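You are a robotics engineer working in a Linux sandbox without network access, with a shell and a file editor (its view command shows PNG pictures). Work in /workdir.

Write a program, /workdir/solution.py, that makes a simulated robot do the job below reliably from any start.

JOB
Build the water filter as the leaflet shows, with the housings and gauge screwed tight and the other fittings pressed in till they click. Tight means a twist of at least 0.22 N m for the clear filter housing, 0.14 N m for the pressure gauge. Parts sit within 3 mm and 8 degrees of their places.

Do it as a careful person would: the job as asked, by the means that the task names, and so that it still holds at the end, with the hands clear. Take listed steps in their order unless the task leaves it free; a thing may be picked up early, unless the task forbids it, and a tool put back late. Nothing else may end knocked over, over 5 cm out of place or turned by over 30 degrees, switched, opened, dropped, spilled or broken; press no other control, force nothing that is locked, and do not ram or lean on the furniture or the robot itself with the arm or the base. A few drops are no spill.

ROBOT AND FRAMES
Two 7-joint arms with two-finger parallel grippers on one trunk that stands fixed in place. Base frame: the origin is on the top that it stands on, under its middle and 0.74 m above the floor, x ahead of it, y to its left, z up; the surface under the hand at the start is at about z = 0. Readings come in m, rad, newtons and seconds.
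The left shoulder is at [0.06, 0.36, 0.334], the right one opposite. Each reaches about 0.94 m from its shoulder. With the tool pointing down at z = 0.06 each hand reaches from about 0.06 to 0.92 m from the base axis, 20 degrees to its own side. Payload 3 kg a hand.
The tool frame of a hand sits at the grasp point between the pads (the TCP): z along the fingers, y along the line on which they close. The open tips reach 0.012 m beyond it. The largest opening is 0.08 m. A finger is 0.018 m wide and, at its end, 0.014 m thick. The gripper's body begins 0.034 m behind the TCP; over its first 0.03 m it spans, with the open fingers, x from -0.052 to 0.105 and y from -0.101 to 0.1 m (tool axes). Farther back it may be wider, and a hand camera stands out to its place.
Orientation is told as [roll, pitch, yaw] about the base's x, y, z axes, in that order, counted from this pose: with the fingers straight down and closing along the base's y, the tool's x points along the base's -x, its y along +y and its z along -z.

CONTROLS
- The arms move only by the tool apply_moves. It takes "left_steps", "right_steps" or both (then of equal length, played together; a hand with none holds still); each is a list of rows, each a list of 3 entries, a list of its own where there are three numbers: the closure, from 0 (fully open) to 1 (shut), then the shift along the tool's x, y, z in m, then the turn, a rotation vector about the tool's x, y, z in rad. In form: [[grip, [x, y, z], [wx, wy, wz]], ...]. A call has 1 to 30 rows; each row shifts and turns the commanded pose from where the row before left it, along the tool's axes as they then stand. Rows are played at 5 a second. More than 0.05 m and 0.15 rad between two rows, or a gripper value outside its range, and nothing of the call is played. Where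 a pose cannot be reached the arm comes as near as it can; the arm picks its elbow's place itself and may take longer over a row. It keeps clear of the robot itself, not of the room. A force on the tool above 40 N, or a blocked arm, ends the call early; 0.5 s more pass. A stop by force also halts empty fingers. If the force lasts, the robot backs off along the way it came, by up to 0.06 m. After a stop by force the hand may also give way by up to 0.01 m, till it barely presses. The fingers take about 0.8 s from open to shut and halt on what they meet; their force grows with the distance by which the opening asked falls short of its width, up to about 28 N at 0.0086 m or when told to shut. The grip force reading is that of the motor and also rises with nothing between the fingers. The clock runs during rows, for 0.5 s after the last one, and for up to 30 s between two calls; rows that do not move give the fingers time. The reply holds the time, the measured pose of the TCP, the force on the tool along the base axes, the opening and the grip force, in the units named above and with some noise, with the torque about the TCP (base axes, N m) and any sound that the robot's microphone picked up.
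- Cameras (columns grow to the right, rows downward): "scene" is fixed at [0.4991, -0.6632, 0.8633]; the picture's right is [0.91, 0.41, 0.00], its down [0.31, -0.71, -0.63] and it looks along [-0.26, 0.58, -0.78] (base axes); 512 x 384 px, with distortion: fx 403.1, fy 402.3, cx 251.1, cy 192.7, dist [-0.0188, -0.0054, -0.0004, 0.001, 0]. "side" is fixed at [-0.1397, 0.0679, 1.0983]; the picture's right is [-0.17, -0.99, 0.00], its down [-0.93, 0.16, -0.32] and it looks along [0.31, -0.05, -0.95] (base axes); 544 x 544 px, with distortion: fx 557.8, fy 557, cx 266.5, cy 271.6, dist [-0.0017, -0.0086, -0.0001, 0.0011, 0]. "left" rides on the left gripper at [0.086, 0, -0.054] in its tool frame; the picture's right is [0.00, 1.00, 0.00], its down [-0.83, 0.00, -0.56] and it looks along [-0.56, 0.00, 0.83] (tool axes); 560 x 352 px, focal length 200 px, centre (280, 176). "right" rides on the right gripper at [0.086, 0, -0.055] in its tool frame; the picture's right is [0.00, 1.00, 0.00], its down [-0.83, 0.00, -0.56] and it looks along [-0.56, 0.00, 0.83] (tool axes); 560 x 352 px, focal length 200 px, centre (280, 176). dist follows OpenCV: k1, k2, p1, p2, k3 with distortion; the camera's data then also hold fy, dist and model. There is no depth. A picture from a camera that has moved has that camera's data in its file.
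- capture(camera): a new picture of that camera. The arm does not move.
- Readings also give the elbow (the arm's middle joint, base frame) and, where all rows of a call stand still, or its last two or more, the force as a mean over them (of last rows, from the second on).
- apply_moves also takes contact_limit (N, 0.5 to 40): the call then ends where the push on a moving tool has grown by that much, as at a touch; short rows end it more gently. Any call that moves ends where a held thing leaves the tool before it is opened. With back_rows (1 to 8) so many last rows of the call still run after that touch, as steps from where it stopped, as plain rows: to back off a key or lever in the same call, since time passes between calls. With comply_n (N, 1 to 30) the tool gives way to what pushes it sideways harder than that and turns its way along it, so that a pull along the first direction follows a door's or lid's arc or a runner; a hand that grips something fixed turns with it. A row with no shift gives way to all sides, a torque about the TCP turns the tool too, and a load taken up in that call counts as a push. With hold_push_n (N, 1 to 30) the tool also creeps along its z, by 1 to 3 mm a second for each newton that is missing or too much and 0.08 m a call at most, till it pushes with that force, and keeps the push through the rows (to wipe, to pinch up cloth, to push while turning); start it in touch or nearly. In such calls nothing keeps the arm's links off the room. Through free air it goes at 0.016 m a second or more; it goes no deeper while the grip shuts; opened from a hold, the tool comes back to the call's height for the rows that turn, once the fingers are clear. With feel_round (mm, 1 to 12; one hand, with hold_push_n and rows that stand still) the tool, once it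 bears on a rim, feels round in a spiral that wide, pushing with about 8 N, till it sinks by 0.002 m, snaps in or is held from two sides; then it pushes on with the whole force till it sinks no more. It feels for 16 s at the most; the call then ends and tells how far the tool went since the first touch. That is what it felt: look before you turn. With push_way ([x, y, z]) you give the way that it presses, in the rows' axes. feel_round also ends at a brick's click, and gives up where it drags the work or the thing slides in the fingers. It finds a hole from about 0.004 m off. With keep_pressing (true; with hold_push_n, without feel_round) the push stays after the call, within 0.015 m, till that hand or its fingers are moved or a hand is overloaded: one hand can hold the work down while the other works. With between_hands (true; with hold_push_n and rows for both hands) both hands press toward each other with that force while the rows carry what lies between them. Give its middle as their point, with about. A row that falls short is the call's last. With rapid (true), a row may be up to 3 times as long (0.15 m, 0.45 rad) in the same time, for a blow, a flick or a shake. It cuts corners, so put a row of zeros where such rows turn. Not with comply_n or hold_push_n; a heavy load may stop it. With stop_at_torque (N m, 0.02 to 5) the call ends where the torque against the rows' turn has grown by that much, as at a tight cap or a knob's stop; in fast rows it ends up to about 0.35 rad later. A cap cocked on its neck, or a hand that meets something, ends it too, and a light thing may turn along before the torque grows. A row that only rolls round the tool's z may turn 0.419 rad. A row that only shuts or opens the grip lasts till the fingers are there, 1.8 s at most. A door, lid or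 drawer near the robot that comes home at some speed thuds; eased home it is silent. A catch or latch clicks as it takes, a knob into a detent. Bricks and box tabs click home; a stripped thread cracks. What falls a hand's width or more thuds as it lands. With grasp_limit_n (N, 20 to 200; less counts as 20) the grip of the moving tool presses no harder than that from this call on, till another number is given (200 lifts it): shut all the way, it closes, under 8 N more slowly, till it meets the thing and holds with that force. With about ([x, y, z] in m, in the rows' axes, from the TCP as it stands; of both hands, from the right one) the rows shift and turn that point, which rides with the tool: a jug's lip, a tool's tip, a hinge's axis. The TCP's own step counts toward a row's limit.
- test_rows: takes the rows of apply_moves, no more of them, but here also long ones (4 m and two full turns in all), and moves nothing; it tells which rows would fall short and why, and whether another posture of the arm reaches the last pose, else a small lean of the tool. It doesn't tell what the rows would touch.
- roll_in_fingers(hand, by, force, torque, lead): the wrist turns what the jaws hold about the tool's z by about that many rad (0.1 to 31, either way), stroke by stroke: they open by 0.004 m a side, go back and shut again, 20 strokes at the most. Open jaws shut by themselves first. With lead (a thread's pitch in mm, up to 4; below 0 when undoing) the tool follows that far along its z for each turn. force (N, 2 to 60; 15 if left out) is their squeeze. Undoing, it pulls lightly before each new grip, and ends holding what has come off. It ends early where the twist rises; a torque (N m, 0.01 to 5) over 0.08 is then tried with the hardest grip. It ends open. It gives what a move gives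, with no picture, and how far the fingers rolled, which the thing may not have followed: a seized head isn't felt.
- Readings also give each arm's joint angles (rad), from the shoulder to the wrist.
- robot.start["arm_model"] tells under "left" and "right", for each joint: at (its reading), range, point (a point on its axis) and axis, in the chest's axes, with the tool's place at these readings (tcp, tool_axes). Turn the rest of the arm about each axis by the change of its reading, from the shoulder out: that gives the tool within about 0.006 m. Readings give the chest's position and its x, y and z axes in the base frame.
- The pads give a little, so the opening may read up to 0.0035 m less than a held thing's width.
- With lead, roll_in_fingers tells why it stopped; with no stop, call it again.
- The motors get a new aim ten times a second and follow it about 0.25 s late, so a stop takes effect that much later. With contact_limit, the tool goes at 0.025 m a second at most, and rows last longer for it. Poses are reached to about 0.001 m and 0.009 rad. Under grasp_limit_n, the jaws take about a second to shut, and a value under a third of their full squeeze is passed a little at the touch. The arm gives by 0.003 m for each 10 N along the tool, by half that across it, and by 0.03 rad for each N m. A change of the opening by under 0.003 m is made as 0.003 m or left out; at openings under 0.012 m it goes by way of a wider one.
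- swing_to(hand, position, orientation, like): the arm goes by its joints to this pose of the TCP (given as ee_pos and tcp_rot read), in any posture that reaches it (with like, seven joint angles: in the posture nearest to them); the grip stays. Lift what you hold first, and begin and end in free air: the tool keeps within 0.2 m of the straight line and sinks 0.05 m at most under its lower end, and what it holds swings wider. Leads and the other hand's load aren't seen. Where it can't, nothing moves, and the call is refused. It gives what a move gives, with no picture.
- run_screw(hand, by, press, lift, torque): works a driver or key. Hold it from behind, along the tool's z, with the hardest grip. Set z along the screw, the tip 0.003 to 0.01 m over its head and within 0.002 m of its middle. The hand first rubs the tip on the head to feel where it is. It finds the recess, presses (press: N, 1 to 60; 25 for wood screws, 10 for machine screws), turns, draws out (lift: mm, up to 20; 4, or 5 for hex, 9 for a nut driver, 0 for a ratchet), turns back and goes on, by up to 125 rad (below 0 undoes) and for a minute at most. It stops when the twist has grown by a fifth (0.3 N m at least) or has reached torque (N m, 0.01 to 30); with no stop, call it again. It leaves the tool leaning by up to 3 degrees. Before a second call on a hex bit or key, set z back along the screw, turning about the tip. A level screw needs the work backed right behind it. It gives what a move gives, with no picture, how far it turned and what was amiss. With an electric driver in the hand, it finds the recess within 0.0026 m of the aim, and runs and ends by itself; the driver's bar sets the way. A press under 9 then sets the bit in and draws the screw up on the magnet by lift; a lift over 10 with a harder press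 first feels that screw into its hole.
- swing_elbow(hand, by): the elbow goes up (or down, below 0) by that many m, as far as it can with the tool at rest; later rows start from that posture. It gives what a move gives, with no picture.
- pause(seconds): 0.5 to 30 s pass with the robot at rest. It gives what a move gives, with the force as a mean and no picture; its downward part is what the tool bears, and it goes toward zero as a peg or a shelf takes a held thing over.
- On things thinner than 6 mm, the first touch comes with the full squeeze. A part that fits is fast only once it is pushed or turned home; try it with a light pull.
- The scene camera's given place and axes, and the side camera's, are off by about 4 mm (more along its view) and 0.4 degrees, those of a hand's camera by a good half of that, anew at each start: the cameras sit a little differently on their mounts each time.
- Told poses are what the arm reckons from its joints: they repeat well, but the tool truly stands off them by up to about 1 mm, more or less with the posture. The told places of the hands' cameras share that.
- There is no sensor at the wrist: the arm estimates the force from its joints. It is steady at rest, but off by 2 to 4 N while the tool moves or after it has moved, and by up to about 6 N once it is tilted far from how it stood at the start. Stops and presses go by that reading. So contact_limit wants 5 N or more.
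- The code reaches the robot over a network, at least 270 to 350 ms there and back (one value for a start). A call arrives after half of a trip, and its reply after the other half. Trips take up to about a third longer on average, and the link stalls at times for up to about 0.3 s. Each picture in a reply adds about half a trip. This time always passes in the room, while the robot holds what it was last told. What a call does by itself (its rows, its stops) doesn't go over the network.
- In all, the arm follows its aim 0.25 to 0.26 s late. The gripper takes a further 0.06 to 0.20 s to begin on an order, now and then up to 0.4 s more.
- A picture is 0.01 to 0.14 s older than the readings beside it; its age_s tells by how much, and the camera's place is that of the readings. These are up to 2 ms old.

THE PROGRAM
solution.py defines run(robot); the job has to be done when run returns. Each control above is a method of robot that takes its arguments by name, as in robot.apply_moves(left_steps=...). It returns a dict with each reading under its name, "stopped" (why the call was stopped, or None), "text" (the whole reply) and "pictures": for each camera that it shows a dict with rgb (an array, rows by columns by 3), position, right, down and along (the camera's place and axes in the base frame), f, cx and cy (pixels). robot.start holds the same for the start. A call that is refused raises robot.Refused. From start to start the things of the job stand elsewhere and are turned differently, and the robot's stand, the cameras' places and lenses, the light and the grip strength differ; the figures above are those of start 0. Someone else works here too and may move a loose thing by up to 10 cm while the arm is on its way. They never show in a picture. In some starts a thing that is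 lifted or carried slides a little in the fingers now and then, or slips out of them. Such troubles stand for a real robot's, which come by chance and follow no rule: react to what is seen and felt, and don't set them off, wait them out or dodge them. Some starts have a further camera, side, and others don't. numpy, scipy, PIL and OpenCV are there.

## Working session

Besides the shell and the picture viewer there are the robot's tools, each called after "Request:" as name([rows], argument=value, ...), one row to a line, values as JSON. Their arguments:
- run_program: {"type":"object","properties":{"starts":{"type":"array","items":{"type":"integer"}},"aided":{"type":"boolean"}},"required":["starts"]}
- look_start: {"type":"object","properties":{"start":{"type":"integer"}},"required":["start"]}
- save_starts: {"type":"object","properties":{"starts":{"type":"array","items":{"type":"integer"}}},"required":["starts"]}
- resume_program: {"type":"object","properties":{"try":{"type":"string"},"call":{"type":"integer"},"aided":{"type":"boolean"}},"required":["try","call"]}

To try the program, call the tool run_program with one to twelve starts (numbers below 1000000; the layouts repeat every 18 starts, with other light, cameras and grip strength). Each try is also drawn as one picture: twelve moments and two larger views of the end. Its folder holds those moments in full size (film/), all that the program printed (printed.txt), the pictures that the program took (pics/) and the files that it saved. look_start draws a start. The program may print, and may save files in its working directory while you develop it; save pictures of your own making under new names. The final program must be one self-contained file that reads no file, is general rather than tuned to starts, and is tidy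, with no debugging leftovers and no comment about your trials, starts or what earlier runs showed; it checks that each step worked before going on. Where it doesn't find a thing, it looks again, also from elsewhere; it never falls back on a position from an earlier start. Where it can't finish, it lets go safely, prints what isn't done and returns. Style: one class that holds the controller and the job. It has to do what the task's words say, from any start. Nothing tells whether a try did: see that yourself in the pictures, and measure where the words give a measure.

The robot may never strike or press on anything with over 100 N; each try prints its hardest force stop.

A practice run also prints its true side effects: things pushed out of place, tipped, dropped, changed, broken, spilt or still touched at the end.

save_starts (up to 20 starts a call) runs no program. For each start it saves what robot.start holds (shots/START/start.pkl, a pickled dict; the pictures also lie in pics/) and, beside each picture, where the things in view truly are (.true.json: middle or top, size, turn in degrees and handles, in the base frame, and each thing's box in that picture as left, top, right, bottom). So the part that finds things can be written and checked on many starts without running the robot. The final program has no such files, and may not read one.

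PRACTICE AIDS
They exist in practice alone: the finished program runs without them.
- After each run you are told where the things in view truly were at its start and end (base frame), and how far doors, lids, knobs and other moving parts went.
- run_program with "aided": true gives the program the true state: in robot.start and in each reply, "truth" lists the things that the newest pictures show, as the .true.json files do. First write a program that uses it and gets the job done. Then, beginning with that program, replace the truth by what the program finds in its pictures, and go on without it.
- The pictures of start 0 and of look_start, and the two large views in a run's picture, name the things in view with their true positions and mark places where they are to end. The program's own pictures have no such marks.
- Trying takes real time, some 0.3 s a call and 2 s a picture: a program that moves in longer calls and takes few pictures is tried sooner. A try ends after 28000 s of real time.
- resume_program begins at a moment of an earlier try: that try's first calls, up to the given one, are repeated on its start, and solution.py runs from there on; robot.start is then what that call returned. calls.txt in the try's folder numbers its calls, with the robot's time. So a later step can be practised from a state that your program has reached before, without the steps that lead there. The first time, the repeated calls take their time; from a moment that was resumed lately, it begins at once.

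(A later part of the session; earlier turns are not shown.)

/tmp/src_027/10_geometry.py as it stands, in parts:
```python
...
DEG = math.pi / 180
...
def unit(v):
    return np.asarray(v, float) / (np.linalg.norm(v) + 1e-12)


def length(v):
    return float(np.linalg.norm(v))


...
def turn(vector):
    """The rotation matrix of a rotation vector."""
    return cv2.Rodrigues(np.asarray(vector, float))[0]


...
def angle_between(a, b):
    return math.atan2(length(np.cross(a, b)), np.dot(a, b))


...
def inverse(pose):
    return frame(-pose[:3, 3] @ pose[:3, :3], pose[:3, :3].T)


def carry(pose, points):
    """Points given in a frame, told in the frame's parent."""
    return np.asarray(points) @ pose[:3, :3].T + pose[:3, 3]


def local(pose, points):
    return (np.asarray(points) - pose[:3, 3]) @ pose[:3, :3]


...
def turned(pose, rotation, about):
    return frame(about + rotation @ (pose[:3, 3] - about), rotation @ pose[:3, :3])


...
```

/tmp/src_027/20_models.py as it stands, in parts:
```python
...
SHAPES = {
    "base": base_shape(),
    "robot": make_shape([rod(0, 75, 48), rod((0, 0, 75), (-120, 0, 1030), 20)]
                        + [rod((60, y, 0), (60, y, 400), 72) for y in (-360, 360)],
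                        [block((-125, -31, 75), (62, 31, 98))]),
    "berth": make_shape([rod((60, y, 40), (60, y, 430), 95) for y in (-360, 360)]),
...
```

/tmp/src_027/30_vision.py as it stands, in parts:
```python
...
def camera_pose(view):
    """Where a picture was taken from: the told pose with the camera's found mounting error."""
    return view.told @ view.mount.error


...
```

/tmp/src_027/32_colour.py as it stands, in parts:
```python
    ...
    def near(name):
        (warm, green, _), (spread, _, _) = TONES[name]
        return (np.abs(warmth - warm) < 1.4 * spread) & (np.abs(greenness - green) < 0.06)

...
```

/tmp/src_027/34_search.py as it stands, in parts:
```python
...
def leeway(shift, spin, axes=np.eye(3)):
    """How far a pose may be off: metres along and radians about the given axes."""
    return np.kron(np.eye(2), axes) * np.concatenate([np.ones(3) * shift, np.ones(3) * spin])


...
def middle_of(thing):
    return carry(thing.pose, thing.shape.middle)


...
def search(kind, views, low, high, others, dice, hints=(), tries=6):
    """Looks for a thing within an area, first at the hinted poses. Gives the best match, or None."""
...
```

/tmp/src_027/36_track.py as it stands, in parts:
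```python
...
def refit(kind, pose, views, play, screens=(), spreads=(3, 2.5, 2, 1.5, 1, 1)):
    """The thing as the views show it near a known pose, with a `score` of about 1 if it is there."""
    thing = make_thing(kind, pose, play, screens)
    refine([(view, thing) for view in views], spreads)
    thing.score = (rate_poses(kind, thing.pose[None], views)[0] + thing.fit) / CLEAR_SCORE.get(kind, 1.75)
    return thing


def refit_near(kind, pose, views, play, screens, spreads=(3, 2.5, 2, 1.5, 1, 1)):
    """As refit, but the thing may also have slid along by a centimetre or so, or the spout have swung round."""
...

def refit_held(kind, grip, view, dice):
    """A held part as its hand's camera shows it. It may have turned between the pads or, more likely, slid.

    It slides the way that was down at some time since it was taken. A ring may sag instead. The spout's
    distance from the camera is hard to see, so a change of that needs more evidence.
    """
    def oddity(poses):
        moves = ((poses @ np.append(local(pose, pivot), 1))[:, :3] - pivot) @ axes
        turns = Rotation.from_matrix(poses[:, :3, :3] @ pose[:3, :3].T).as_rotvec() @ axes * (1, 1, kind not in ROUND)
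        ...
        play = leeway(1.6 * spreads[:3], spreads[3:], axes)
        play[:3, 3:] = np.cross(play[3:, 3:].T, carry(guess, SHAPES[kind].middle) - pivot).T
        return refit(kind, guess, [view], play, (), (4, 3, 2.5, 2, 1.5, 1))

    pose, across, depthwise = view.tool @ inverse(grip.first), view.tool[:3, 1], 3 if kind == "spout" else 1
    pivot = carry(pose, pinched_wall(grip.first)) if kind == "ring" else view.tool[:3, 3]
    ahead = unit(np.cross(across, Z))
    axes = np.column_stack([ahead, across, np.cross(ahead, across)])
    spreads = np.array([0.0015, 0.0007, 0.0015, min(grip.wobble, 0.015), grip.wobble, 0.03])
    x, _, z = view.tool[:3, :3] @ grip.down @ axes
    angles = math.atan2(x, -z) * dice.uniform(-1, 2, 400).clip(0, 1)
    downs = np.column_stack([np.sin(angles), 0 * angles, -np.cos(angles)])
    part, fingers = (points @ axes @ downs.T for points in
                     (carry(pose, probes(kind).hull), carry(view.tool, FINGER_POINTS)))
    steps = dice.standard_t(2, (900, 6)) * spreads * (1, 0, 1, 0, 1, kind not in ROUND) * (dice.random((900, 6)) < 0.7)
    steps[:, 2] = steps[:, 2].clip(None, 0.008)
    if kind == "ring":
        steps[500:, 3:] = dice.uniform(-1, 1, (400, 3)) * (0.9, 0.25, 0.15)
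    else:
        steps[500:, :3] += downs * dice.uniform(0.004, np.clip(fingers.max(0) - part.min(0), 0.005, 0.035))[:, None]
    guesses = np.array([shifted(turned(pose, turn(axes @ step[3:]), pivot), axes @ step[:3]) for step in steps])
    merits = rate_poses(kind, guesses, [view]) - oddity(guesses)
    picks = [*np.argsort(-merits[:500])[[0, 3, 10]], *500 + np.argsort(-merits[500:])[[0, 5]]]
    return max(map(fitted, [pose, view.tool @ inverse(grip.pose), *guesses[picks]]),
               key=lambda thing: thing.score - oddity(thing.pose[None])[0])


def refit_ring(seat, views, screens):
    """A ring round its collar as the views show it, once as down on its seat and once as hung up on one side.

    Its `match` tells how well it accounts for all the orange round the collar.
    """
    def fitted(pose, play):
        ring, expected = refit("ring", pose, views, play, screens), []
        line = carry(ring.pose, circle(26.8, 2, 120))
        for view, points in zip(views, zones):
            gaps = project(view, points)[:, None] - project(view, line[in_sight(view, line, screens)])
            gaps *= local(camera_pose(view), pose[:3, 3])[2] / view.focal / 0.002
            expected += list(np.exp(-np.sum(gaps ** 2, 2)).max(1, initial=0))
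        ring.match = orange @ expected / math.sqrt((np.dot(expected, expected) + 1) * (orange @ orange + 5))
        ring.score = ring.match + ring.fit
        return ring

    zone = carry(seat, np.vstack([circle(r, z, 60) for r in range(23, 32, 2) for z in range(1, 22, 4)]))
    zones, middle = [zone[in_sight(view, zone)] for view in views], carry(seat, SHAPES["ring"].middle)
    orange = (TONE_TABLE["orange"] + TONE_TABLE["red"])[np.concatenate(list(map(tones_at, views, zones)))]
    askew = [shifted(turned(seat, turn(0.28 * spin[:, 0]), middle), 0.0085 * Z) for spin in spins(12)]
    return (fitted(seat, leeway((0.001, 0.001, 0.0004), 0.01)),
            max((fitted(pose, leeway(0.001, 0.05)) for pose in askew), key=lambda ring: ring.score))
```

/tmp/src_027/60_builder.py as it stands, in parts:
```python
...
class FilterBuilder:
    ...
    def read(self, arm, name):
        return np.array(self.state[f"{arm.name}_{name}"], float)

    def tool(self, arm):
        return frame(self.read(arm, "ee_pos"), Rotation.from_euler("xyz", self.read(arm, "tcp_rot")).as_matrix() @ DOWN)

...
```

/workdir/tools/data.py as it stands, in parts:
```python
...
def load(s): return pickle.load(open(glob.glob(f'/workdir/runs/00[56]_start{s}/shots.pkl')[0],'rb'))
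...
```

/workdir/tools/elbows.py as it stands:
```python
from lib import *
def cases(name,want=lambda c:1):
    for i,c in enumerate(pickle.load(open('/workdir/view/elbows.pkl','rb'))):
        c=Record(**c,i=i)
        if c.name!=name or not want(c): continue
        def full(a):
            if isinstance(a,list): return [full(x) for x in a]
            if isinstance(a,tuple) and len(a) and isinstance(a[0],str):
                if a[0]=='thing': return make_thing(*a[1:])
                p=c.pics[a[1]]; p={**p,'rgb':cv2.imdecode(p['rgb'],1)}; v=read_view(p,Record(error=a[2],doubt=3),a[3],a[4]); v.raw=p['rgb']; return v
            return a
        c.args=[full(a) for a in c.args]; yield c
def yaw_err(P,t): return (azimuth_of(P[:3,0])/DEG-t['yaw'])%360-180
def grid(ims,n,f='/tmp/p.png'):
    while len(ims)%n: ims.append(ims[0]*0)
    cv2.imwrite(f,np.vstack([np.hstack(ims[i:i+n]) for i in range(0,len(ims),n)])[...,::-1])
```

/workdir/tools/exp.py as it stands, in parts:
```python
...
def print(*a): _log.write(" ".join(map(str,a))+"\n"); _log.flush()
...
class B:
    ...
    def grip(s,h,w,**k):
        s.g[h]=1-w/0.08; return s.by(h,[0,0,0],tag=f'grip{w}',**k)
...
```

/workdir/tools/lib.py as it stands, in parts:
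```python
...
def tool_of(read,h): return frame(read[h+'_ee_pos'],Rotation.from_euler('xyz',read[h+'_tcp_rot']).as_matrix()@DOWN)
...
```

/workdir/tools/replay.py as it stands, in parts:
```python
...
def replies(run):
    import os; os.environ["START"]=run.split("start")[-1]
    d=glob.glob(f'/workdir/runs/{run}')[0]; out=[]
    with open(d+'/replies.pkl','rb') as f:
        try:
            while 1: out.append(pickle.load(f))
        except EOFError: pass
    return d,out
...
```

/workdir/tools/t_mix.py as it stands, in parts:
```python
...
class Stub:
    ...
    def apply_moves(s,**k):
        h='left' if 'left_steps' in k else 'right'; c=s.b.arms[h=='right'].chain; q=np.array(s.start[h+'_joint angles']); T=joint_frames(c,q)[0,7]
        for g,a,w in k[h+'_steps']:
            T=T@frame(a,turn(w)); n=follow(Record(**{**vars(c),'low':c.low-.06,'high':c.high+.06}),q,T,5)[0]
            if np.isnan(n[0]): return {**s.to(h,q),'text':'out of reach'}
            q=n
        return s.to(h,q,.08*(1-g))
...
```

View /tmp/p.png

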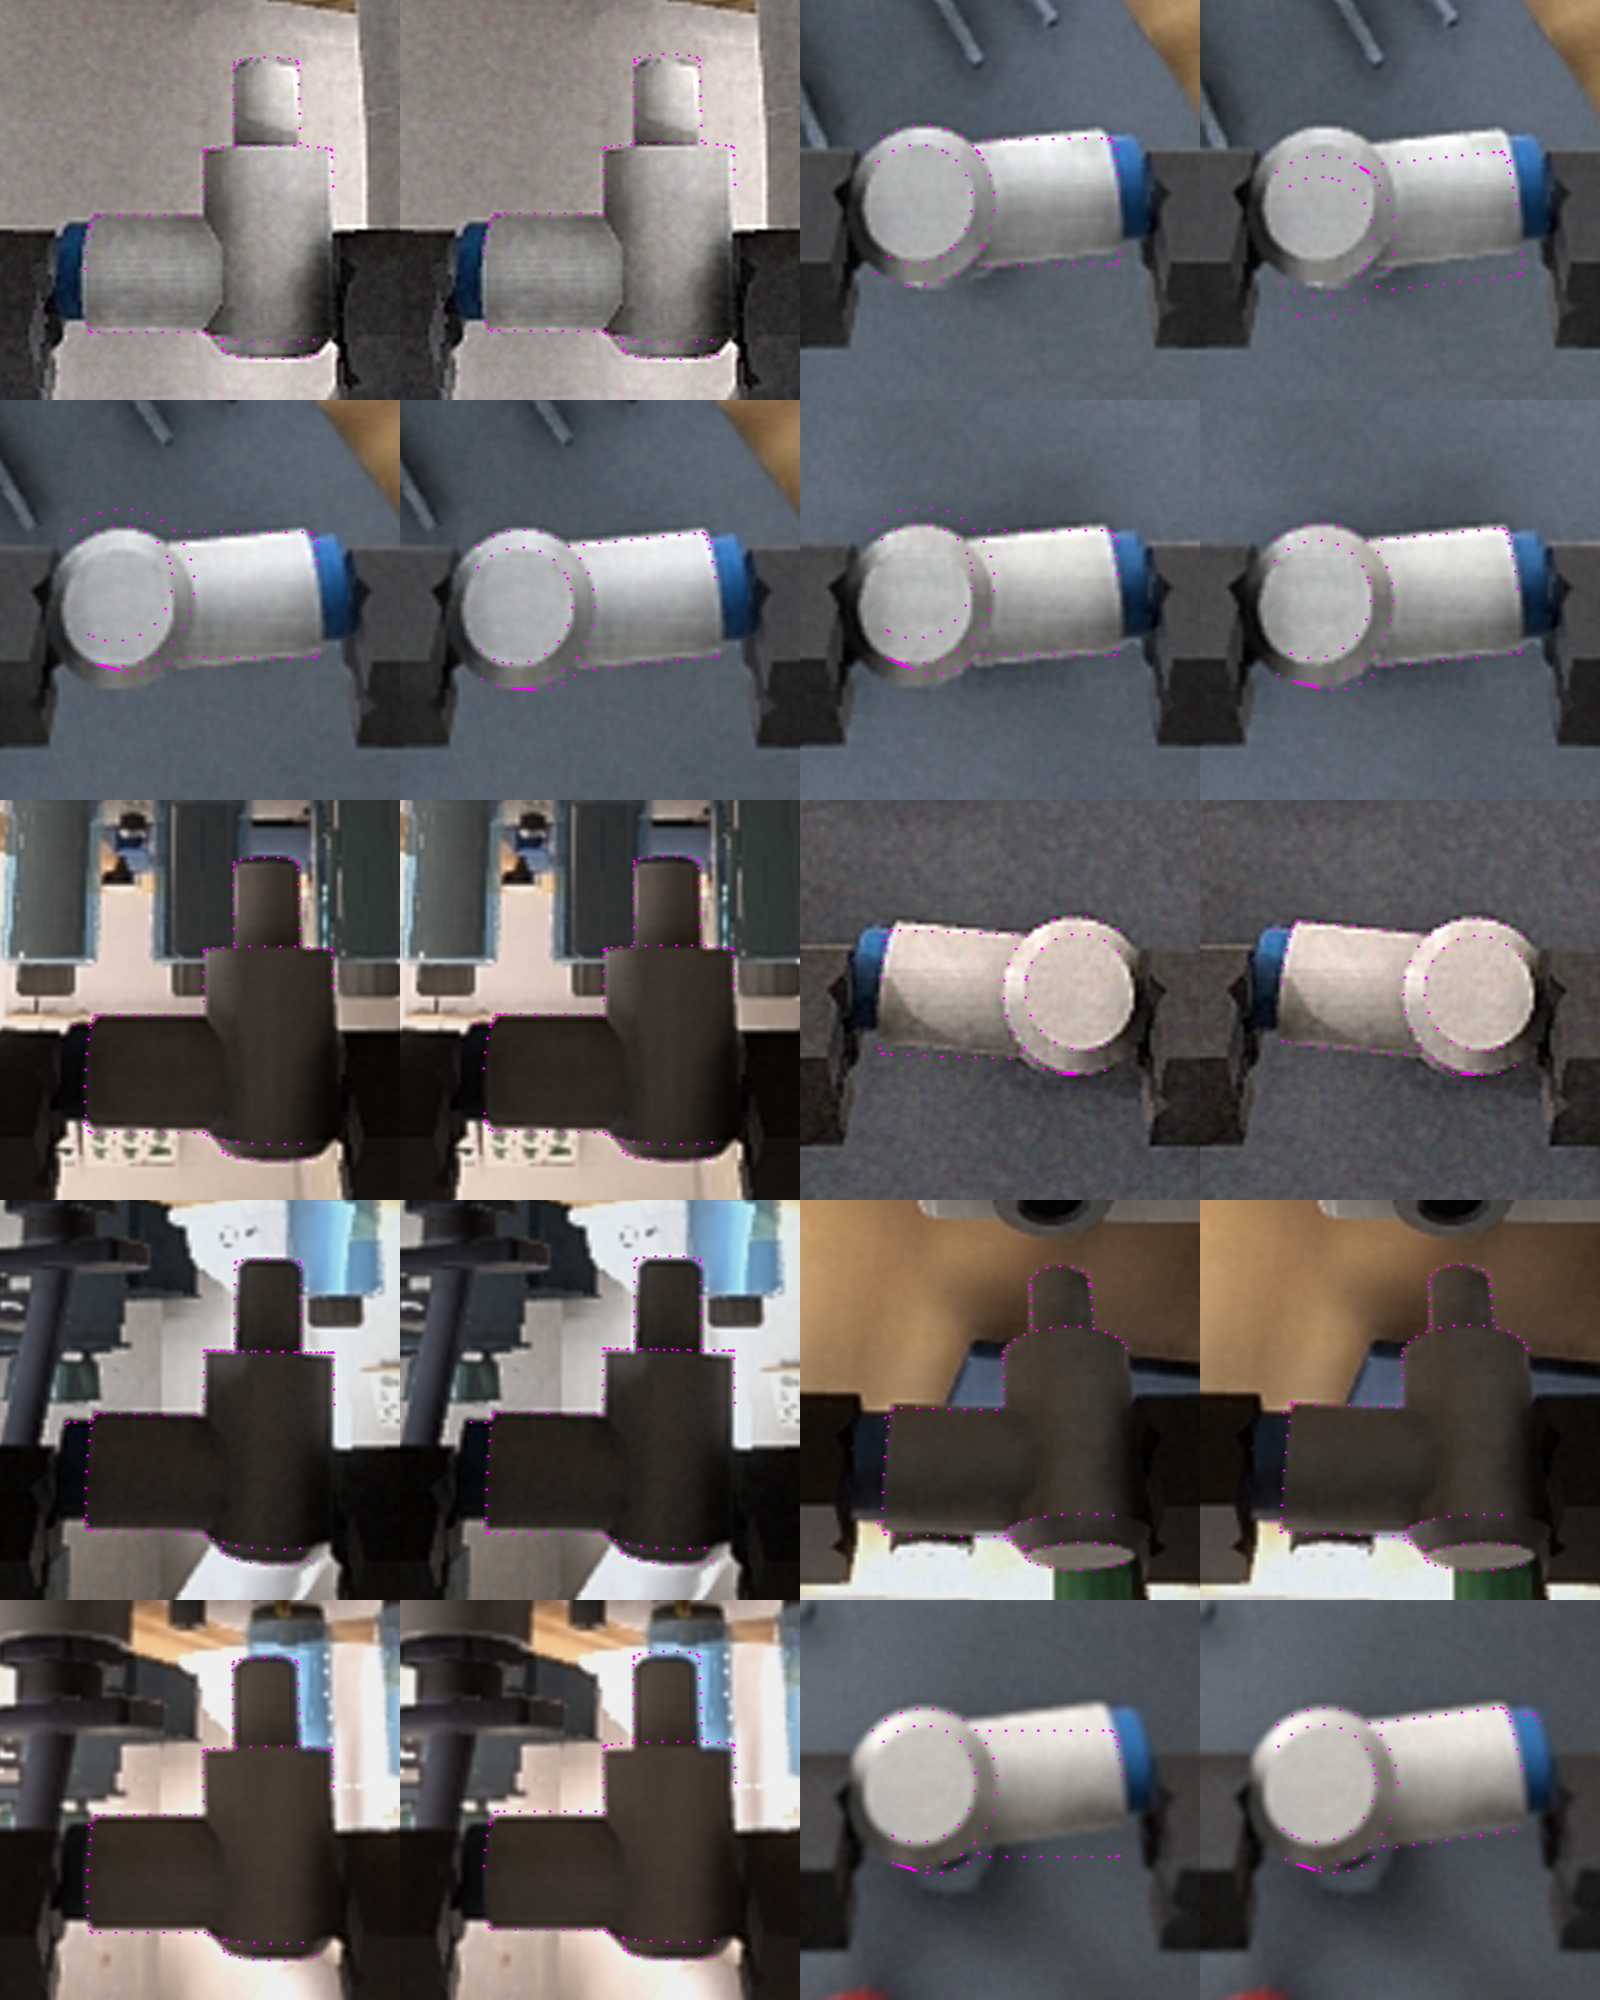

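```bash
cd /workdir/tools; export OMP_NUM_THREADS=1; grep -n "def leeway" -A8 ../src/34_search.py; cat > /tmp/a.py <<'E'
from elbows import *
import lib,inspect
src=open('/workdir/src/36_track.py').read(); src=src[src.index('def refit_held'):src.index('def refit_ring')]
V={}
def var(name,*subs):
    s=src
    for a,b in subs: assert a in s,a; s=s.replace(a,b)
    G=dict(vars(lib)); exec(s,G); V[name]=G['refit_held']
var('now')
for k in (0.07,0.12):
    var(f'all{k}',('grip.wobble, 0.03]',f'grip.wobble, {k}]'))
for k in (0.08,0.15):
    var(f'top{k}',('grip.wobble, 0.03]',f'grip.wobble, 0.03+{k}*unit(camera_pose(view)[:3,3]-pivot)[2]**2]'))
R=[]
for c in cases('refit_held',lambda c:c.true['tilt']<25 and hasattr(c.args[1],'down')):
    v=c.args[2]; up=unit(camera_pose(v)[:3,3]-v.tool[:3,3])[2]; row=[]
    for n,f in V.items():
        t=f(*c.args[:3],np.random.default_rng(c.i)); row.append((yaw_err(t.pose,c.true),1e3*length((middle_of(t)-c.true['centre'])[:2]),angle_between(t.pose[:3,2],Z)/DEG-c.true['tilt']))
    R.append((up,row))
    if np.abs(np.array(row)[:,0]).max()>3.5: print(c.run,c.call,'up%.2f'%up,np.round(np.array(row)[:,0],1))
up=np.array([r[0] for r in R]); A=np.abs([r[1] for r in R]); np.set_printoptions(precision=1,suppress=True)
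for lo,hi in((-1,.45),(.45,.85),(.85,1.1)):
    m=(up>lo)&(up<=hi); print(lo,hi,m.sum())
    for k,n in enumerate(V): print('  ',n,*[np.percentile(A[m,k,j],[50,90,100]) for j in range(3)])
E
cat > /tmp/b.py <<'E'
from elbows import *
np.set_printoptions(precision=1,suppress=True)
R=[]
for c in cases('refit_near',lambda c:c.true['tilt']<25 and c.by=='approach'):
    kind,pose,views,play,screens=c.args
    if length(carry(pose,SHAPES[kind].middle)-c.true['centre'])>0.01: continue
    row=[]
    for off in (0,8,-8):
        P=turned(pose,turn((off-yaw_err(pose,c.true))*DEG*Z),pose[:3,3]) if off else pose
        row.append([yaw_err(refit_near(kind,P,views,leeway((0.003,0.003,0.0003),(0.03,0.03,k)),screens).pose,c.true) for k in (0.03,0.1,0.2,0.4)])
    R.append((len(views),row))
n=np.array([r[0] for r in R]); A=np.abs([r[1] for r in R])
for k in (1,2):
    print(k,(n==k).sum())
    for j in range(3): print('  ',*[np.percentile(A[n==k,j,i],[50,90,100]) for i in range(4)])
E
python < /tmp/a.py > /tmp/a.txt 2>&1 & python < /tmp/b.py; wait; cat /tmp/a.txt
```

```text
240:def leeway(shift, spin, axes=np.eye(3)):
241-    """How far a pose may be off: metres along and radians about the given axes."""
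242-    return np.kron(np.eye(2), axes) * np.concatenate([np.ones(3) * shift, np.ones(3) * spin])
243-
244-
245-def refine(sightings, spreads=(2.5, 2, 1.5, 1, 1), mounts=()):
246-    """Moves things, and camera mounts, within their leeway till their outlines lie on the pictures' edges.
247-
248-    A sighting is a view and a thing with shape, pose, leeway and screens. Each thing is also given
1 40
   [0.7 4.5 7.3] [0.6 1.5 6. ] [0.5 1.5 2.2] [0.5 1.5 7.4]
   [8.  8.2 8.4] [ 5.7  9.5 11.9] [ 1.  12.  15.4] [ 0.7 12.9 17. ]
   [7.8 8.  8.2] [ 2.4  7.1 10.2] [ 0.7  5.6 15. ] [ 0.6  4.1 16. ]
2 36
   [0.4 3.4 7.3] [0.3 0.8 5.2] [0.3 0.8 4.9] [0.3 0.7 4.8]
   [7.9 8.1 8.2] [ 2.1  5.3 10.4] [0.5 1.4 7.3] [0.5 1.  7.3]
   [7.7 8.  8.1] [1.1 4.4 7.1] [0.4 2.  6.8] [0.3 1.5 6.7]
023_start108 329 up-0.15 [-3.8 -3.2 -3.2 -3.9 -3.9]
023_start108 331 up-0.15 [-3.5 -3.8 -3.3 -3.5 -3.6]
023_start141 292 up1.00 [-4.   0.1 -0.7  0.1  0.3]
023_start141 294 up1.00 [-5.3 -5.4 -5.5 -5.6 -5.5]
023_start141 297 up1.00 [-5.7 -6.9 -6.4 -6.4 -6.4]
023_start141 299 up1.00 [-6.1 -5.9 -5.6 -5.6 -5.7]
023_start141 302 up1.00 [-5.7 -5.7 -6.4 -6.5 -6.5]
023_start141 304 up1.00 [-5.6 -5.8 -6.5  0.5  0.6]
025_start164 318 up-0.16 [-3.8 -3.1 -0.3 -3.8 -3.8]
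025_start164 320 up-0.17 [-3.8 -3.8 -3.5 -3.8 -3.8]
026_start182 124 up-0.25 [ 4.4  5.7 10.5  4.5  4.6]
026_start182 126 up-0.25 [ 6.2 11.7 11.2  5.1  5.3]
026_start182 220 up0.27 [3.9 0.8 0.4 2.9 2.6]
026_start182 222 up0.28 [ 3.6  2.2 -0.4  3.4  3.2]
026_start189 107 up-0.17 [-4.1 -4.1 -4.2 -4.1 -4.1]
026_start189 109 up-0.15 [-4.3 -3.8 -3.5 -4.3 -4.1]
028_start197 346 up0.99 [-6.7  1.3 -6.6 -4.9 -1.9]
028_start197 348 up1.00 [-7.2 -6.8  1.   1.   1.2]
028_start205 391 up0.85 [-1.7 -3.6 -3.7 -3.9 -4.1]
-1 0.45 24
   now [1.5 4.2 6.2] [1.7 2.6 2.9] [1.  2.7 5.8]
   all0.07 [ 1.5  4.  11.7] [1.8 2.6 4.2] [0.9 2.6 5.9]
   all0.12 [ 1.6  4.  11.2] [1.8 2.8 3.4] [0.9 2.7 5.8]
   top0.08 [1.6 4.2 5.1] [2.  2.6 2.9] [1.  2.7 5.7]
   top0.15 [2.  4.1 5.3] [2.  2.7 3. ] [1.1 2.7 5.8]
0.45 0.85 25
   now [0.3 1.  1.7] [1.  1.4 2.2] [0.3 7.2 8.9]
   all0.07 [0.4 0.9 3.6] [1.  1.6 2.3] [0.3 7.2 8.9]
   all0.12 [0.5 1.  3.7] [1.  1.4 2.3] [0.3 7.2 8.9]
   top0.08 [0.4 0.9 3.9] [1.  1.6 2.3] [0.3 7.3 8.9]
   top0.15 [0.4 0.8 4.1] [1.  1.5 2.3] [0.3 7.2 8.9]
0.85 1.1 69
   now [0.8 4.2 7.2] [1.  1.7 3.1] [0.7 3.5 7.7]
   all0.07 [0.6 2.4 6.9] [1.  1.5 2. ] [0.7 3.8 4.9]
   all0.12 [0.5 2.2 6.6] [0.9 1.5 2.7] [0.7 3.5 6.2]
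   top0.08 [0.5 1.9 6.5] [0.8 1.4 2.1] [0.7 3.7 7.1]
   top0.15 [0.5 1.8 6.5] [0.9 1.5 2. ] [0.7 4.1 5.4]
```

```bash
cd /workdir/tools; export OMP_NUM_THREADS=1; cat > /tmp/a.py <<'E'
from elbows import *
import lib,inspect
src=open('/workdir/src/36_track.py').read(); src=src[src.index('def refit_held'):src.index('def refit_ring')]
V={}
SW='''
def refit_swung(kind, pose, *rest):
    middle = carry(pose, SHAPES[kind].middle)
    starts = [turned(pose, turn(spin * Z), middle) for spin in (SPINS if kind == "elbow" else (0,))]
    return max((refit(kind, start, *rest) for start in starts), key=lambda seen: seen.score)
'''
def var(name,*subs,spins=(0,)):
    s=src
    for a,b in subs: assert a in s,a; s=s.replace(a,b)
    G=dict(vars(lib),SPINS=spins); exec(SW+s,G); V[name]=G['refit_held']
var('now')
for k in (0.08,0.15):
  for sp in (0.08,0.14):
    var(f'top{k} {sp}',('grip.wobble, 0.03]',f'grip.wobble, 0.03+{k}*unit(camera_pose(view)[:3,3]-pivot)[2]**2]'),
      ('    return max(map(fitted, [pose, view.tool @ inverse(grip.pose), *guesses[picks]]),', f'    swung = [turned(pose, turn(side * {sp}/{k+.03} * spreads[5] * Z), pivot) for side in (-1, 1)]\n    return max(map(fitted, [pose, view.tool @ inverse(grip.pose), *guesses[picks], *swung]),'))
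var(f'swung',('grip.wobble, 0.03]',f'grip.wobble, 0.03+0.1*unit(camera_pose(view)[:3,3]-pivot)[2]**2]'),
   ('    return max(map(fitted, [pose, view.tool @ inverse(grip.pose), *guesses[picks]]),','    return max(map(fitted, [turned(g, turn(s*0.7*spreads[5]*Z), pivot) for s in (-1,0,1) for g in [pose, view.tool @ inverse(grip.pose), *guesses[picks]]]),'))
R=[]
for c in cases('refit_held',lambda c:c.true['tilt']<25 and hasattr(c.args[1],'down')):
    v=c.args[2]; up=unit(camera_pose(v)[:3,3]-v.tool[:3,3])[2]; row=[]
    for n,f in V.items():
        t=f(*c.args[:3],np.random.default_rng(c.i)); row.append((yaw_err(t.pose,c.true),1e3*length((middle_of(t)-c.true['centre'])[:2]),angle_between(t.pose[:3,2],Z)/DEG-c.true['tilt']))
    R.append((up,row))
    if np.abs(np.array(row)[:,0]).max()>3.5: print(c.run,c.call,'up%.2f'%up,np.round(np.array(row)[:,0],1))
up=np.array([r[0] for r in R]); A=np.abs([r[1] for r in R]); np.set_printoptions(precision=1,suppress=True)
for lo,hi in((-1,.45),(.45,.85),(.85,1.1)):
    m=(up>lo)&(up<=hi); print(lo,hi,m.sum())
    for k,n in enumerate(V): print('  ',n,*[np.percentile(A[m,k,j],[50,90,100]) for j in range(3)])
E
cat > /tmp/b.py <<'E'
from elbows import *
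np.set_printoptions(precision=1,suppress=True)
for name,want in (('upright',lambda c:c.true['tilt']<25),('lying',lambda c:c.true['tilt']>=25)):
  R=[]
  for c in cases('refit_near',lambda c:want(c) and c.by=='approach'):
    kind,pose,views,play,screens=c.args
    if length(carry(pose,SHAPES[kind].middle)-c.true['centre'])>0.004: continue
    row=[]
    for off in (0,8,-8) if name=='upright' else (0,):
        P=turned(pose,turn((off-yaw_err(pose,c.true))*DEG*Z),pose[:3,3]) if off else pose; r=[]
        for k,spins,about in ((0.03,(0,),0),(0.2,(0,),0),(0.2,(0,-.15,.15),0),(0.2,(0,-.15,.15),1),(0.1,(0,-.1,.1,-.2,.2),0)):
            t=max((refit(kind,turned(P,turn(s*Z),carry(P,SHAPES[kind].middle*(about,0,1))),views,leeway((0.003,0.003,0.0003),(0.03,0.03,k)),screens) for s in spins),key=lambda t:t.score)
            r.append(yaw_err(t.pose,c.true) if name=='upright' else 1e3*length(middle_of(t)-c.true['centre']))
        row.append(r)
    R.append((len(views),row))
  n=np.array([r[0] for r in R]); A=np.abs([r[1] for r in R])
  for k in (1,2):
    print(name,k,(n==k).sum())
    for j in range(A.shape[1]): print('  ',*[np.percentile(A[n==k,j,i],[50,90,100]) for i in range(5)])
E
python < /tmp/a.py > /tmp/a.txt 2>&1 & python < /tmp/b.py; wait; cat /tmp/a.txt
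```

```text
upright 1 38
   [0.7 4.6 7.3] [0.5 1.5 2.2] [0.6 1.7 2.2] [0.4 1.2 2.2] [0.7 1.8 2.7]
   [8.  8.2 8.4] [ 3.5 12.9 15.7] [0.5 1.4 4.8] [ 0.6 11.8 15.4] [0.7 1.4 2.5]
   [7.8 8.  8.2] [ 0.7  4.  15. ] [0.6 1.2 1.9] [0.6 1.7 3.4] [0.6 1.4 2.1]
upright 2 35
   [0.4 3.4 7.3] [0.3 0.8 4.9] [0.3 0.9 1.7] [0.3 0.9 4.9] [0.3 1.  1.5]
   [7.9 8.1 8.2] [ 0.5  7.4 12.8] [0.3 0.7 1.7] [0.3 0.9 3.8] [0.4 0.9 1.4]
   [7.7 8.  8.1] [0.4 1.7 4.5] [0.3 0.9 1.9] [0.4 0.7 1.6] [0.3 0.9 2. ]
lying 1 63
   [1.4 2.5 3.3] [1.4 2.5 3.3] [1.4 2.5 3.3] [1.4 2.5 3.3] [1.4 2.6 3.3]
lying 2 58
   [1.3 2.2 3.1] [1.3 2.2 3.1] [1.3 2.2 3.1] [1.3 2.2 3.1] [1.3 2.2 3.1]
023_start108 329 up-0.15 [-3.8 -3.9 -3.9 -3.9 -3.9 -3.3]
023_start108 331 up-0.15 [-3.5 -3.5 -3.5 -3.6 -3.6 -3.5]
023_start141 292 up1.00 [-4.   0.2  0.3  0.2  0.3 -0.1]
023_start141 294 up1.00 [-5.3  0.4  0.9  0.4  0.8  0.8]
023_start141 297 up1.00 [-5.7  0.3  0.6  0.4  0.5  0.4]
023_start141 299 up1.00 [-6.1  0.4  0.7  0.3  0.6  0.4]
023_start141 302 up1.00 [-5.7  0.4  0.7  0.4  0.7  0.5]
023_start141 304 up1.00 [-5.6  0.1  0.4  0.1  0.4  0.3]
025_start164 318 up-0.16 [-3.8 -3.8 -3.8 -3.8 -3.8 -3.8]
025_start164 320 up-0.17 [-3.8 -3.8 -3.8 -3.8 -3.8 -3.8]
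026_start182 124 up-0.25 [4.4 5.8 4.5 5.5 6.1 5.8]
026_start182 126 up-0.25 [6.2 6.4 7.4 6.1 6.7 7.5]
026_start182 220 up0.27 [3.9 2.9 2.9 2.6 2.6 1.6]
026_start182 222 up0.28 [3.6 3.4 3.4 3.2 3.2 2. ]
026_start189 107 up-0.17 [-4.1 -4.1 -4.1 -4.1 -4.1 -4.1]
026_start189 109 up-0.15 [-4.3 -4.3 -4.3 -4.1 -4.1 -3. ]
028_start197 346 up0.99 [-6.7 -4.9 -4.9 -1.9 -1.9 -0. ]
028_start197 348 up1.00 [-7.2  1.   1.   1.2  1.2  1.1]
028_start205 391 up0.85 [-1.7 -3.9 -3.9 -4.1 -4.1 -3.6]
-1 0.45 24
   now [1.5 4.2 6.2] [1.7 2.6 2.9] [1.  2.7 5.8]
   top0.08 0.08 [1.5 4.2 6.4] [2.  2.6 2.9] [1.1 2.7 5.7]
   top0.08 0.14 [1.8 4.2 7.4] [2.  2.7 2.9] [1.  2.7 5.8]
   top0.15 0.08 [2.  4.1 6.1] [2.  2.6 2.9] [1.1 2.7 5.8]
   top0.15 0.14 [2.  4.1 6.7] [2.  2.6 2.9] [1.1 2.7 5.8]
   swung [1.8 4.  7.5] [1.8 2.6 3.5] [1.1 2.7 5.8]
0.45 0.85 25
   now [0.3 1.  1.7] [1.  1.4 2.2] [0.3 7.2 8.9]
   top0.08 0.08 [0.4 1.1 3.9] [0.9 1.5 2.3] [0.3 7.3 8.9]
   top0.08 0.14 [0.4 1.4 3.9] [1.  1.6 2.3] [0.3 7.3 8.9]
   top0.15 0.08 [0.4 1.  4.1] [1.1 1.5 2.3] [0.3 7.2 8.9]
   top0.15 0.14 [0.4 1.1 4.1] [1.  1.5 2.3] [0.3 7.2 8.9]
   swung [0.3 1.  3.6] [1.  1.7 2.3] [0.3 7.2 8.9]
0.85 1.1 69
   now [0.8 4.2 7.2] [1.  1.7 3.1] [0.7 3.5 7.7]
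   top0.08 0.08 [0.4 1.1 4.9] [0.8 1.4 1.8] [0.7 3.1 7.1]
   top0.08 0.14 [0.5 1.2 4.9] [0.8 1.4 1.8] [0.7 2.8 7.1]
   top0.15 0.08 [0.4 1.2 3. ] [0.9 1.4 1.8] [0.7 3.  4.9]
   top0.15 0.14 [0.5 1.2 3. ] [0.9 1.4 1.8] [0.7 2.7 4.9]
   swung [0.5 1.3 2.8] [0.9 1.3 1.8] [0.7 2.5 5. ]
```

```bash
cd /workdir/tools; export OMP_NUM_THREADS=1; cat > /tmp/a.py <<'E'
from elbows import *
np.set_printoptions(precision=1,suppress=True)
import re
last=None
for c in pickle.load(open('/workdir/view/elbows.pkl','rb')):
    if c['name']!='refit_held' or c['true']['tilt']>25 or not hasattr(c['args'][1],'first'): continue
    g=c['args'][1]; tool=c['args'][2][3]; P=tool@inverse(g.first)
    key=(c['run'],g.first.tobytes())
    if key==last: continue
    last=key
    ap=[l for l in open(f"/workdir/runs/{c['run']}/log.txt") if 'fit approach elbow' in l and int(l.split()[0])<c['call']]
    m=ap and re.search(r'err(\[.*?\]) tilt ([\d.]+)/([\d.]+) yaw ([-\d.]+)/([-\d.]+)',ap[-1])
    if not m or float(m[3])>25: continue
    lean=math.degrees(math.atan2(-g.first[2,0],-g.first[2,2]))
    print('%6.0f'%lean,c['run'],c['call'],'w%.0f'%(g.width*1e3),'side%+.0f'%g.first[0,1],local(g.first,np.array([0,0,0.029]))*1e3,'prior err %.1f'%yaw_err(P,c['true']),'appr err %.1f'%((float(m[4])-float(m[5]))%360-180),'op%.1f'%(c['args'][2][4]*1e3), (c['true']['centre']-carry(P,SHAPES['elbow'].middle))@tool[:3,:3]*1e3)
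E
python < /tmp/a.py | sort -n
```

```text
   -45 023_start141 319 w18 side+0 [-3.   0.   2.5] prior err -3.7 appr err -2.7 op16.8 [-0.5  0.8  0.2]
   -45 025_start164 335 w37 side-1 [-2.7  9.4  2.6] prior err -0.2 appr err -0.7 op36.4 [-1.   0.6  0.4]
   -45 026_start180 342 w18 side+0 [-2.5  0.   3.3] prior err -0.7 appr err -0.3 op16.6 [-5.   0.4  3.7]
   -30 023_start127 377 w37 side-1 [-1.7  9.4  3.3] prior err -0.6 appr err -0.2 op36.5 [-0.2  0.7  1.2]
   -30 028_start197 362 w37 side-1 [-2.   9.4  3.2] prior err -2.3 appr err -7.3 op36.4 [4.7 0.2 0.4]
   -25 025_start172 332 w37 side-1 [-4.9  9.4 10.4] prior err 0.4 appr err 0.2 op36.0 [-0.1  0.1  1.8]
   -25 028_start205 391 w37 side-1 [-4.5  9.4 10.7] prior err -0.3 appr err -0.2 op36.4 [-1.1  0.9 -0.1]
   -20 023_start108 382 w37 side-1 [-4.   9.4 11. ] prior err 0.1 appr err -1.0 op36.1 [-0.9  0.5 -0.1]
   -20 023_start134 330 w37 side-1 [-3.9  9.4 11. ] prior err 0.8 appr err -0.1 op36.1 [-1.6  0.   0.7]
   -20 026_start180 359 w37 side-1 [-4.4  9.4 10.5] prior err -0.2 appr err -0.7 op36.1 [-1.  -0.1  0.5]
   -20 028_start202 334 w37 side-1 [-3.9  9.4 10.8] prior err -0.3 appr err -0.4 op36.3 [-0.4  1.   0.9]
   -15 023_start138 327 w37 side-1 [-2.7  9.4 10.5] prior err 0.6 appr err 0.0 op36.3 [0.8 0.5 1.5]
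   -15 023_start139 310 w37 side-1 [-2.7  9.4 11. ] prior err 0.1 appr err -0.6 op36.3 [-0.7  0.1  0.3]
   -10 023_start114 341 w37 side-1 [-1.7  9.4 10.4] prior err -0.0 appr err -0.7 op36.2 [-0.7  0.   2.1]
   -10 026_start186 325 w37 side-1 [-1.6  9.4 10. ] prior err -0.1 appr err 0.2 op36.2 [ 1.1 -0.5  0.9]
    -0 023_start108 348 w37 side-1 [0.2 9.4 1. ] prior err 0.4 appr err -1.4 op36.4 [-1.3 -0.1 11.6]
    -0 023_start108 365 w37 side-1 [0.2 9.4 0.7] prior err 0.4 appr err -0.3 op36.7 [-1.2  0.3  1.3]
    10 026_start184 187 w37 side-1 [ 2.5  9.4 10.4] prior err -0.4 appr err -0.7 op36.2 [0.5 0.9 1. ]
    10 028_start204 350 w37 side-1 [ 1.8  9.4 10.6] prior err -0.2 appr err 0.1 op36.2 [0.8 1.4 0.8]
    15 023_start114 321 w37 side-1 [0.7 9.4 3. ] prior err -0.1 appr err -0.1 op36.3 [-6.   0.6  2.6]
    15 026_start182 220 w37 side-1 [1.1 9.4 2.8] prior err 5.7 appr err -1.5 op36.5 [-1.4 -0.2  1.7]
```

```bash
cd /workdir/tools; export OMP_NUM_THREADS=1; cat > /tmp/a.py <<'E'
from elbows import *
from replay import replies
np.set_printoptions(precision=1,suppress=True)
last=None; ALL=pickle.load(open('/workdir/view/elbows.pkl','rb')); near={}
for c in cases('refit_near',lambda c:c.by=='approach'):
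    kind,P,views,play,screens=c.args
    near[c.i]=max((refit(kind,turned(P,turn(s*Z),P[:3,3]),views,leeway((0.003,0.003,0.0003),(0.03,0.03,0.2)),screens) for s in (0,-.15,.15)),key=lambda t:t.score).pose
for i,c in enumerate(ALL):
    if c['name']!='refit_held' or c['true']['tilt']>25 or not hasattr(c['args'][1],'first') or i-1 not in near: continue
    g=c['args'][1]; tool=c['args'][2][3]; P=tool@inverse(g.first)
    n,k,r=replies(c['run'])[1][ALL[i-1]['call']+1]; h='left' if 'left_steps' in k else 'right'; T=tool_of(r,h); S=near[i-1]
    Q=tool@inverse(T)@S
    lean=math.degrees(math.atan2(-g.first[2,0],-g.first[2,2]))
    print('%6.0f'%lean,c['run'],c['call'],'w%.0f'%(g.width*1e3),'lying' if S[2,2]<0.9 else 'up   ','side%+.0f'%g.first[0,1],local(g.first,np.array([0,0,0.029]))*1e3,'droop %.1f toolroll %.1f'%(S[2,0]/DEG,T[2,1]/DEG),'prior err %.1f seen err %.1f'%(yaw_err(P,c['true']),yaw_err(Q,c['true'])),'op%.1f'%(c['args'][2][4]*1e3))
E
python < /tmp/a.py | sort -n
```

```text
   -84 026_start181 259 w37 lying side-1 [-1.1  9.4  6.6] droop -4.3 toolroll -2.8 prior err 2.3 seen err -4.8 op36.2
   -78 026_start189 143 w37 lying side-1 [-1.4  9.4  6.9] droop -3.7 toolroll 0.4 prior err 3.4 seen err 0.1 op36.1
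   -75 026_start182 204 w38 lying side+1 [-0.7 -9.3  8.2] droop -1.5 toolroll -1.3 prior err -1.3 seen err -1.2 op37.2
   -75 026_start185 204 w38 lying side-1 [-1.3  9.5  6.5] droop -4.8 toolroll -2.2 prior err -4.2 seen err -4.1 op36.6
   -72 026_start180 326 w37 lying side+1 [-2.1 -9.4  8.1] droop -1.0 toolroll -0.9 prior err -3.1 seen err -2.9 op36.3
   -66 023_start139 294 w37 lying side+1 [-1.8 -9.4  8.9] droop -7.4 toolroll 1.7 prior err -5.1 seen err 4.0 op36.3
   -66 026_start183 92 w37 lying side+1 [-1.4 -9.4  8.6] droop -4.1 toolroll 1.6 prior err -6.0 seen err -0.4 op36.3
   -66 026_start184 97 w37 lying side+1 [-1.5 -9.4  9.3] droop -9.8 toolroll -7.2 prior err 0.1 seen err 2.7 op35.8
   -66 026_start187 134 w37 lying side-1 [-1.2  9.4  8.8] droop -3.4 toolroll -0.3 prior err 3.4 seen err -0.2 op36.4
   -66 028_start197 346 w37 lying side+1 [-1.6 -9.4  9.1] droop -22.6 toolroll -12.0 prior err -6.8 seen err 4.2 op36.4
   -66 028_start202 314 w37 lying side+1 [-1.7 -9.4  8.8] droop -10.8 toolroll -6.8 prior err 1.9 seen err 5.9 op35.3
   -60 023_start114 300 w37 lying side+1 [-1.2 -9.4 10.4] droop -1.5 toolroll -2.0 prior err -1.1 seen err -1.6 op36.2
   -60 023_start134 315 w37 lying side+1 [-1.8 -9.4  9.6] droop 3.7 toolroll 0.6 prior err 2.2 seen err -1.2 op36.3
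   -60 023_start138 309 w37 lying side+1 [-1.2 -9.4  9.9] droop -10.3 toolroll 1.1 prior err -2.0 seen err 9.5 op36.3
   -60 023_start141 292 w37 lying side+1 [-0.8 -9.4  9.8] droop -2.7 toolroll 1.5 prior err -5.8 seen err -1.6 op36.3
   -60 025_start172 307 w37 lying side+1 [ 0.4 -9.4 12.6] droop -3.7 toolroll 2.3 prior err -5.4 seen err 0.6 op36.0
   -60 026_start180 190 w37 lying side-1 [-1.1  9.4  9.9] droop -3.3 toolroll -1.4 prior err 5.6 seen err 0.9 op36.1
   -60 026_start181 123 w37 lying side+1 [-1.3 -9.4  9.5] droop -3.0 toolroll 0.6 prior err -3.9 seen err -0.3 op36.5
   -60 026_start184 171 w37 lying side+1 [-0.9 -9.4 10.1] droop -0.0 toolroll 0.5 prior err -5.1 seen err -4.5 op36.5
   -60 026_start185 151 w37 lying side+1 [-1.6 -9.4 10. ] droop -3.5 toolroll 0.8 prior err -4.1 seen err 0.3 op36.3
   -60 026_start186 167 w37 lying side+1 [-1.3 -9.4  9.7] droop -0.4 toolroll -1.6 prior err -2.1 seen err -3.4 op36.2
   -60 026_start186 308 w37 lying side-1 [-1.1  9.4  9.4] droop -1.3 toolroll 1.2 prior err 1.9 seen err 1.9 op36.2
   -60 026_start187 99 w37 lying side+1 [-0.6 -9.4  9.9] droop -1.8 toolroll -1.7 prior err -2.0 seen err -2.0 op36.1
   -60 028_start204 332 w37 lying side+1 [-0.7 -9.4  9.7] droop -3.8 toolroll 1.9 prior err -3.7 seen err 2.0 op36.4
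   -60 028_start205 373 w37 lying side+1 [-1.2 -9.4  9.3] droop -0.8 toolroll -0.9 prior err -2.2 seen err -2.4 op36.4
   -45 023_start141 319 w18 up    side+0 [-3.   0.   2.5] droop 0.2 toolroll -0.1 prior err -3.7 seen err -0.5 op16.8
   -45 025_start164 335 w37 up    side-1 [-2.7  9.4  2.6] droop 0.3 toolroll -0.3 prior err -0.2 seen err 1.1 op36.4
   -45 026_start180 342 w18 up    side+0 [-2.5  0.   3.3] droop 1.0 toolroll 0.0 prior err -0.7 seen err 1.0 op16.6
   -30 023_start127 377 w37 up    side-1 [-1.7  9.4  3.3] droop 0.1 toolroll 0.2 prior err -0.6 seen err -0.3 op36.5
   -30 028_start197 362 w37 up    side-1 [-2.   9.4  3.2] droop -0.4 toolroll 0.1 prior err -2.3 seen err 5.2 op36.4
   -25 025_start172 332 w37 up    side-1 [-4.9  9.4 10.4] droop 0.2 toolroll -0.2 prior err 0.4 seen err 0.3 op36.0
   -25 028_start205 391 w37 up    side-1 [-4.5  9.4 10.7] droop 0.2 toolroll -0.1 prior err -0.3 seen err -0.1 op36.4
   -20 023_start108 382 w37 up    side-1 [-4.   9.4 11. ] droop 0.1 toolroll 0.1 prior err 0.1 seen err 0.2 op36.1
   -20 023_start134 330 w37 up    side-1 [-3.9  9.4 11. ] droop -0.5 toolroll 0.1 prior err 0.8 seen err 0.6 op36.1
   -20 026_start180 359 w37 up    side-1 [-4.4  9.4 10.5] droop 0.1 toolroll -0.1 prior err -0.2 seen err -0.3 op36.1
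   -20 028_start202 334 w37 up    side-1 [-3.9  9.4 10.8] droop -0.1 toolroll 0.0 prior err -0.3 seen err -0.7 op36.3
   -15 023_start138 327 w37 up    side-1 [-2.7  9.4 10.5] droop 0.1 toolroll -0.1 prior err 0.6 seen err 0.0 op36.3
   -15 023_start139 310 w37 up    side-1 [-2.7  9.4 11. ] droop -0.5 toolroll 0.2 prior err 0.1 seen err 0.6 op36.3
   -10 023_start114 341 w37 up    side-1 [-1.7  9.4 10.4] droop 0.2 toolroll 0.0 prior err -0.0 seen err -0.8 op36.2
   -10 026_start186 325 w37 up    side-1 [-1.6  9.4 10. ] droop 0.1 toolroll 0.1 prior err -0.1 seen err -0.7 op36.2
    -0 023_start108 348 w37 up    side-1 [0.2 9.4 1. ] droop -0.1 toolroll -0.2 prior err 0.4 seen err 1.7 op36.4
    -0 023_start108 365 w37 up    side-1 [0.2 9.4 0.7] droop -0.2 toolroll 0.0 prior err 0.4 seen err 1.3 op36.7
    10 026_start184 187 w37 up    side-1 [ 2.5  9.4 10.4] droop 0.2 toolroll 0.0 prior err -0.4 seen err -0.3 op36.2
    10 028_start204 350 w37 up    side-1 [ 1.8  9.4 10.6] droop -0.5 toolroll 0.0 prior err -0.2 seen err 0.8 op36.2
    15 023_start114 321 w37 up    side-1 [0.7 9.4 3. ] droop -0.0 toolroll -0.2 prior err -0.1 seen err -0.5 op36.3
    15 026_start182 220 w37 up    side-1 [1.1 9.4 2.8] droop -0.1 toolroll -0.0 prior err 5.7 seen err -2.2 op36.5
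    42 023_start108 329 w37 lying side-1 [-1.2  9.4 10.8] droop -6.3 toolroll 0.0 prior err -4.0 seen err 2.3 op36.1
    42 023_start127 360 w37 lying side-1 [-1.   9.4 10.7] droop -5.0 toolroll 0.3 prior err -1.9 seen err 2.8 op36.3
    42 025_start164 318 w37 lying side-1 [-1.   9.4 10.2] droop -3.3 toolroll 0.1 prior err -3.9 seen err -0.7 op36.4
    42 026_start189 107 w37 lying side-1 [-1.6  9.4 10.2] droop -0.4 toolroll 0.2 prior err -4.1 seen err -3.8 op36.5
    45 026_start182 124 w37 lying side-1 [-3.   9.4 12.5] droop -3.4 toolroll 0.2 prior err 3.9 seen err 7.0 op35.9
```

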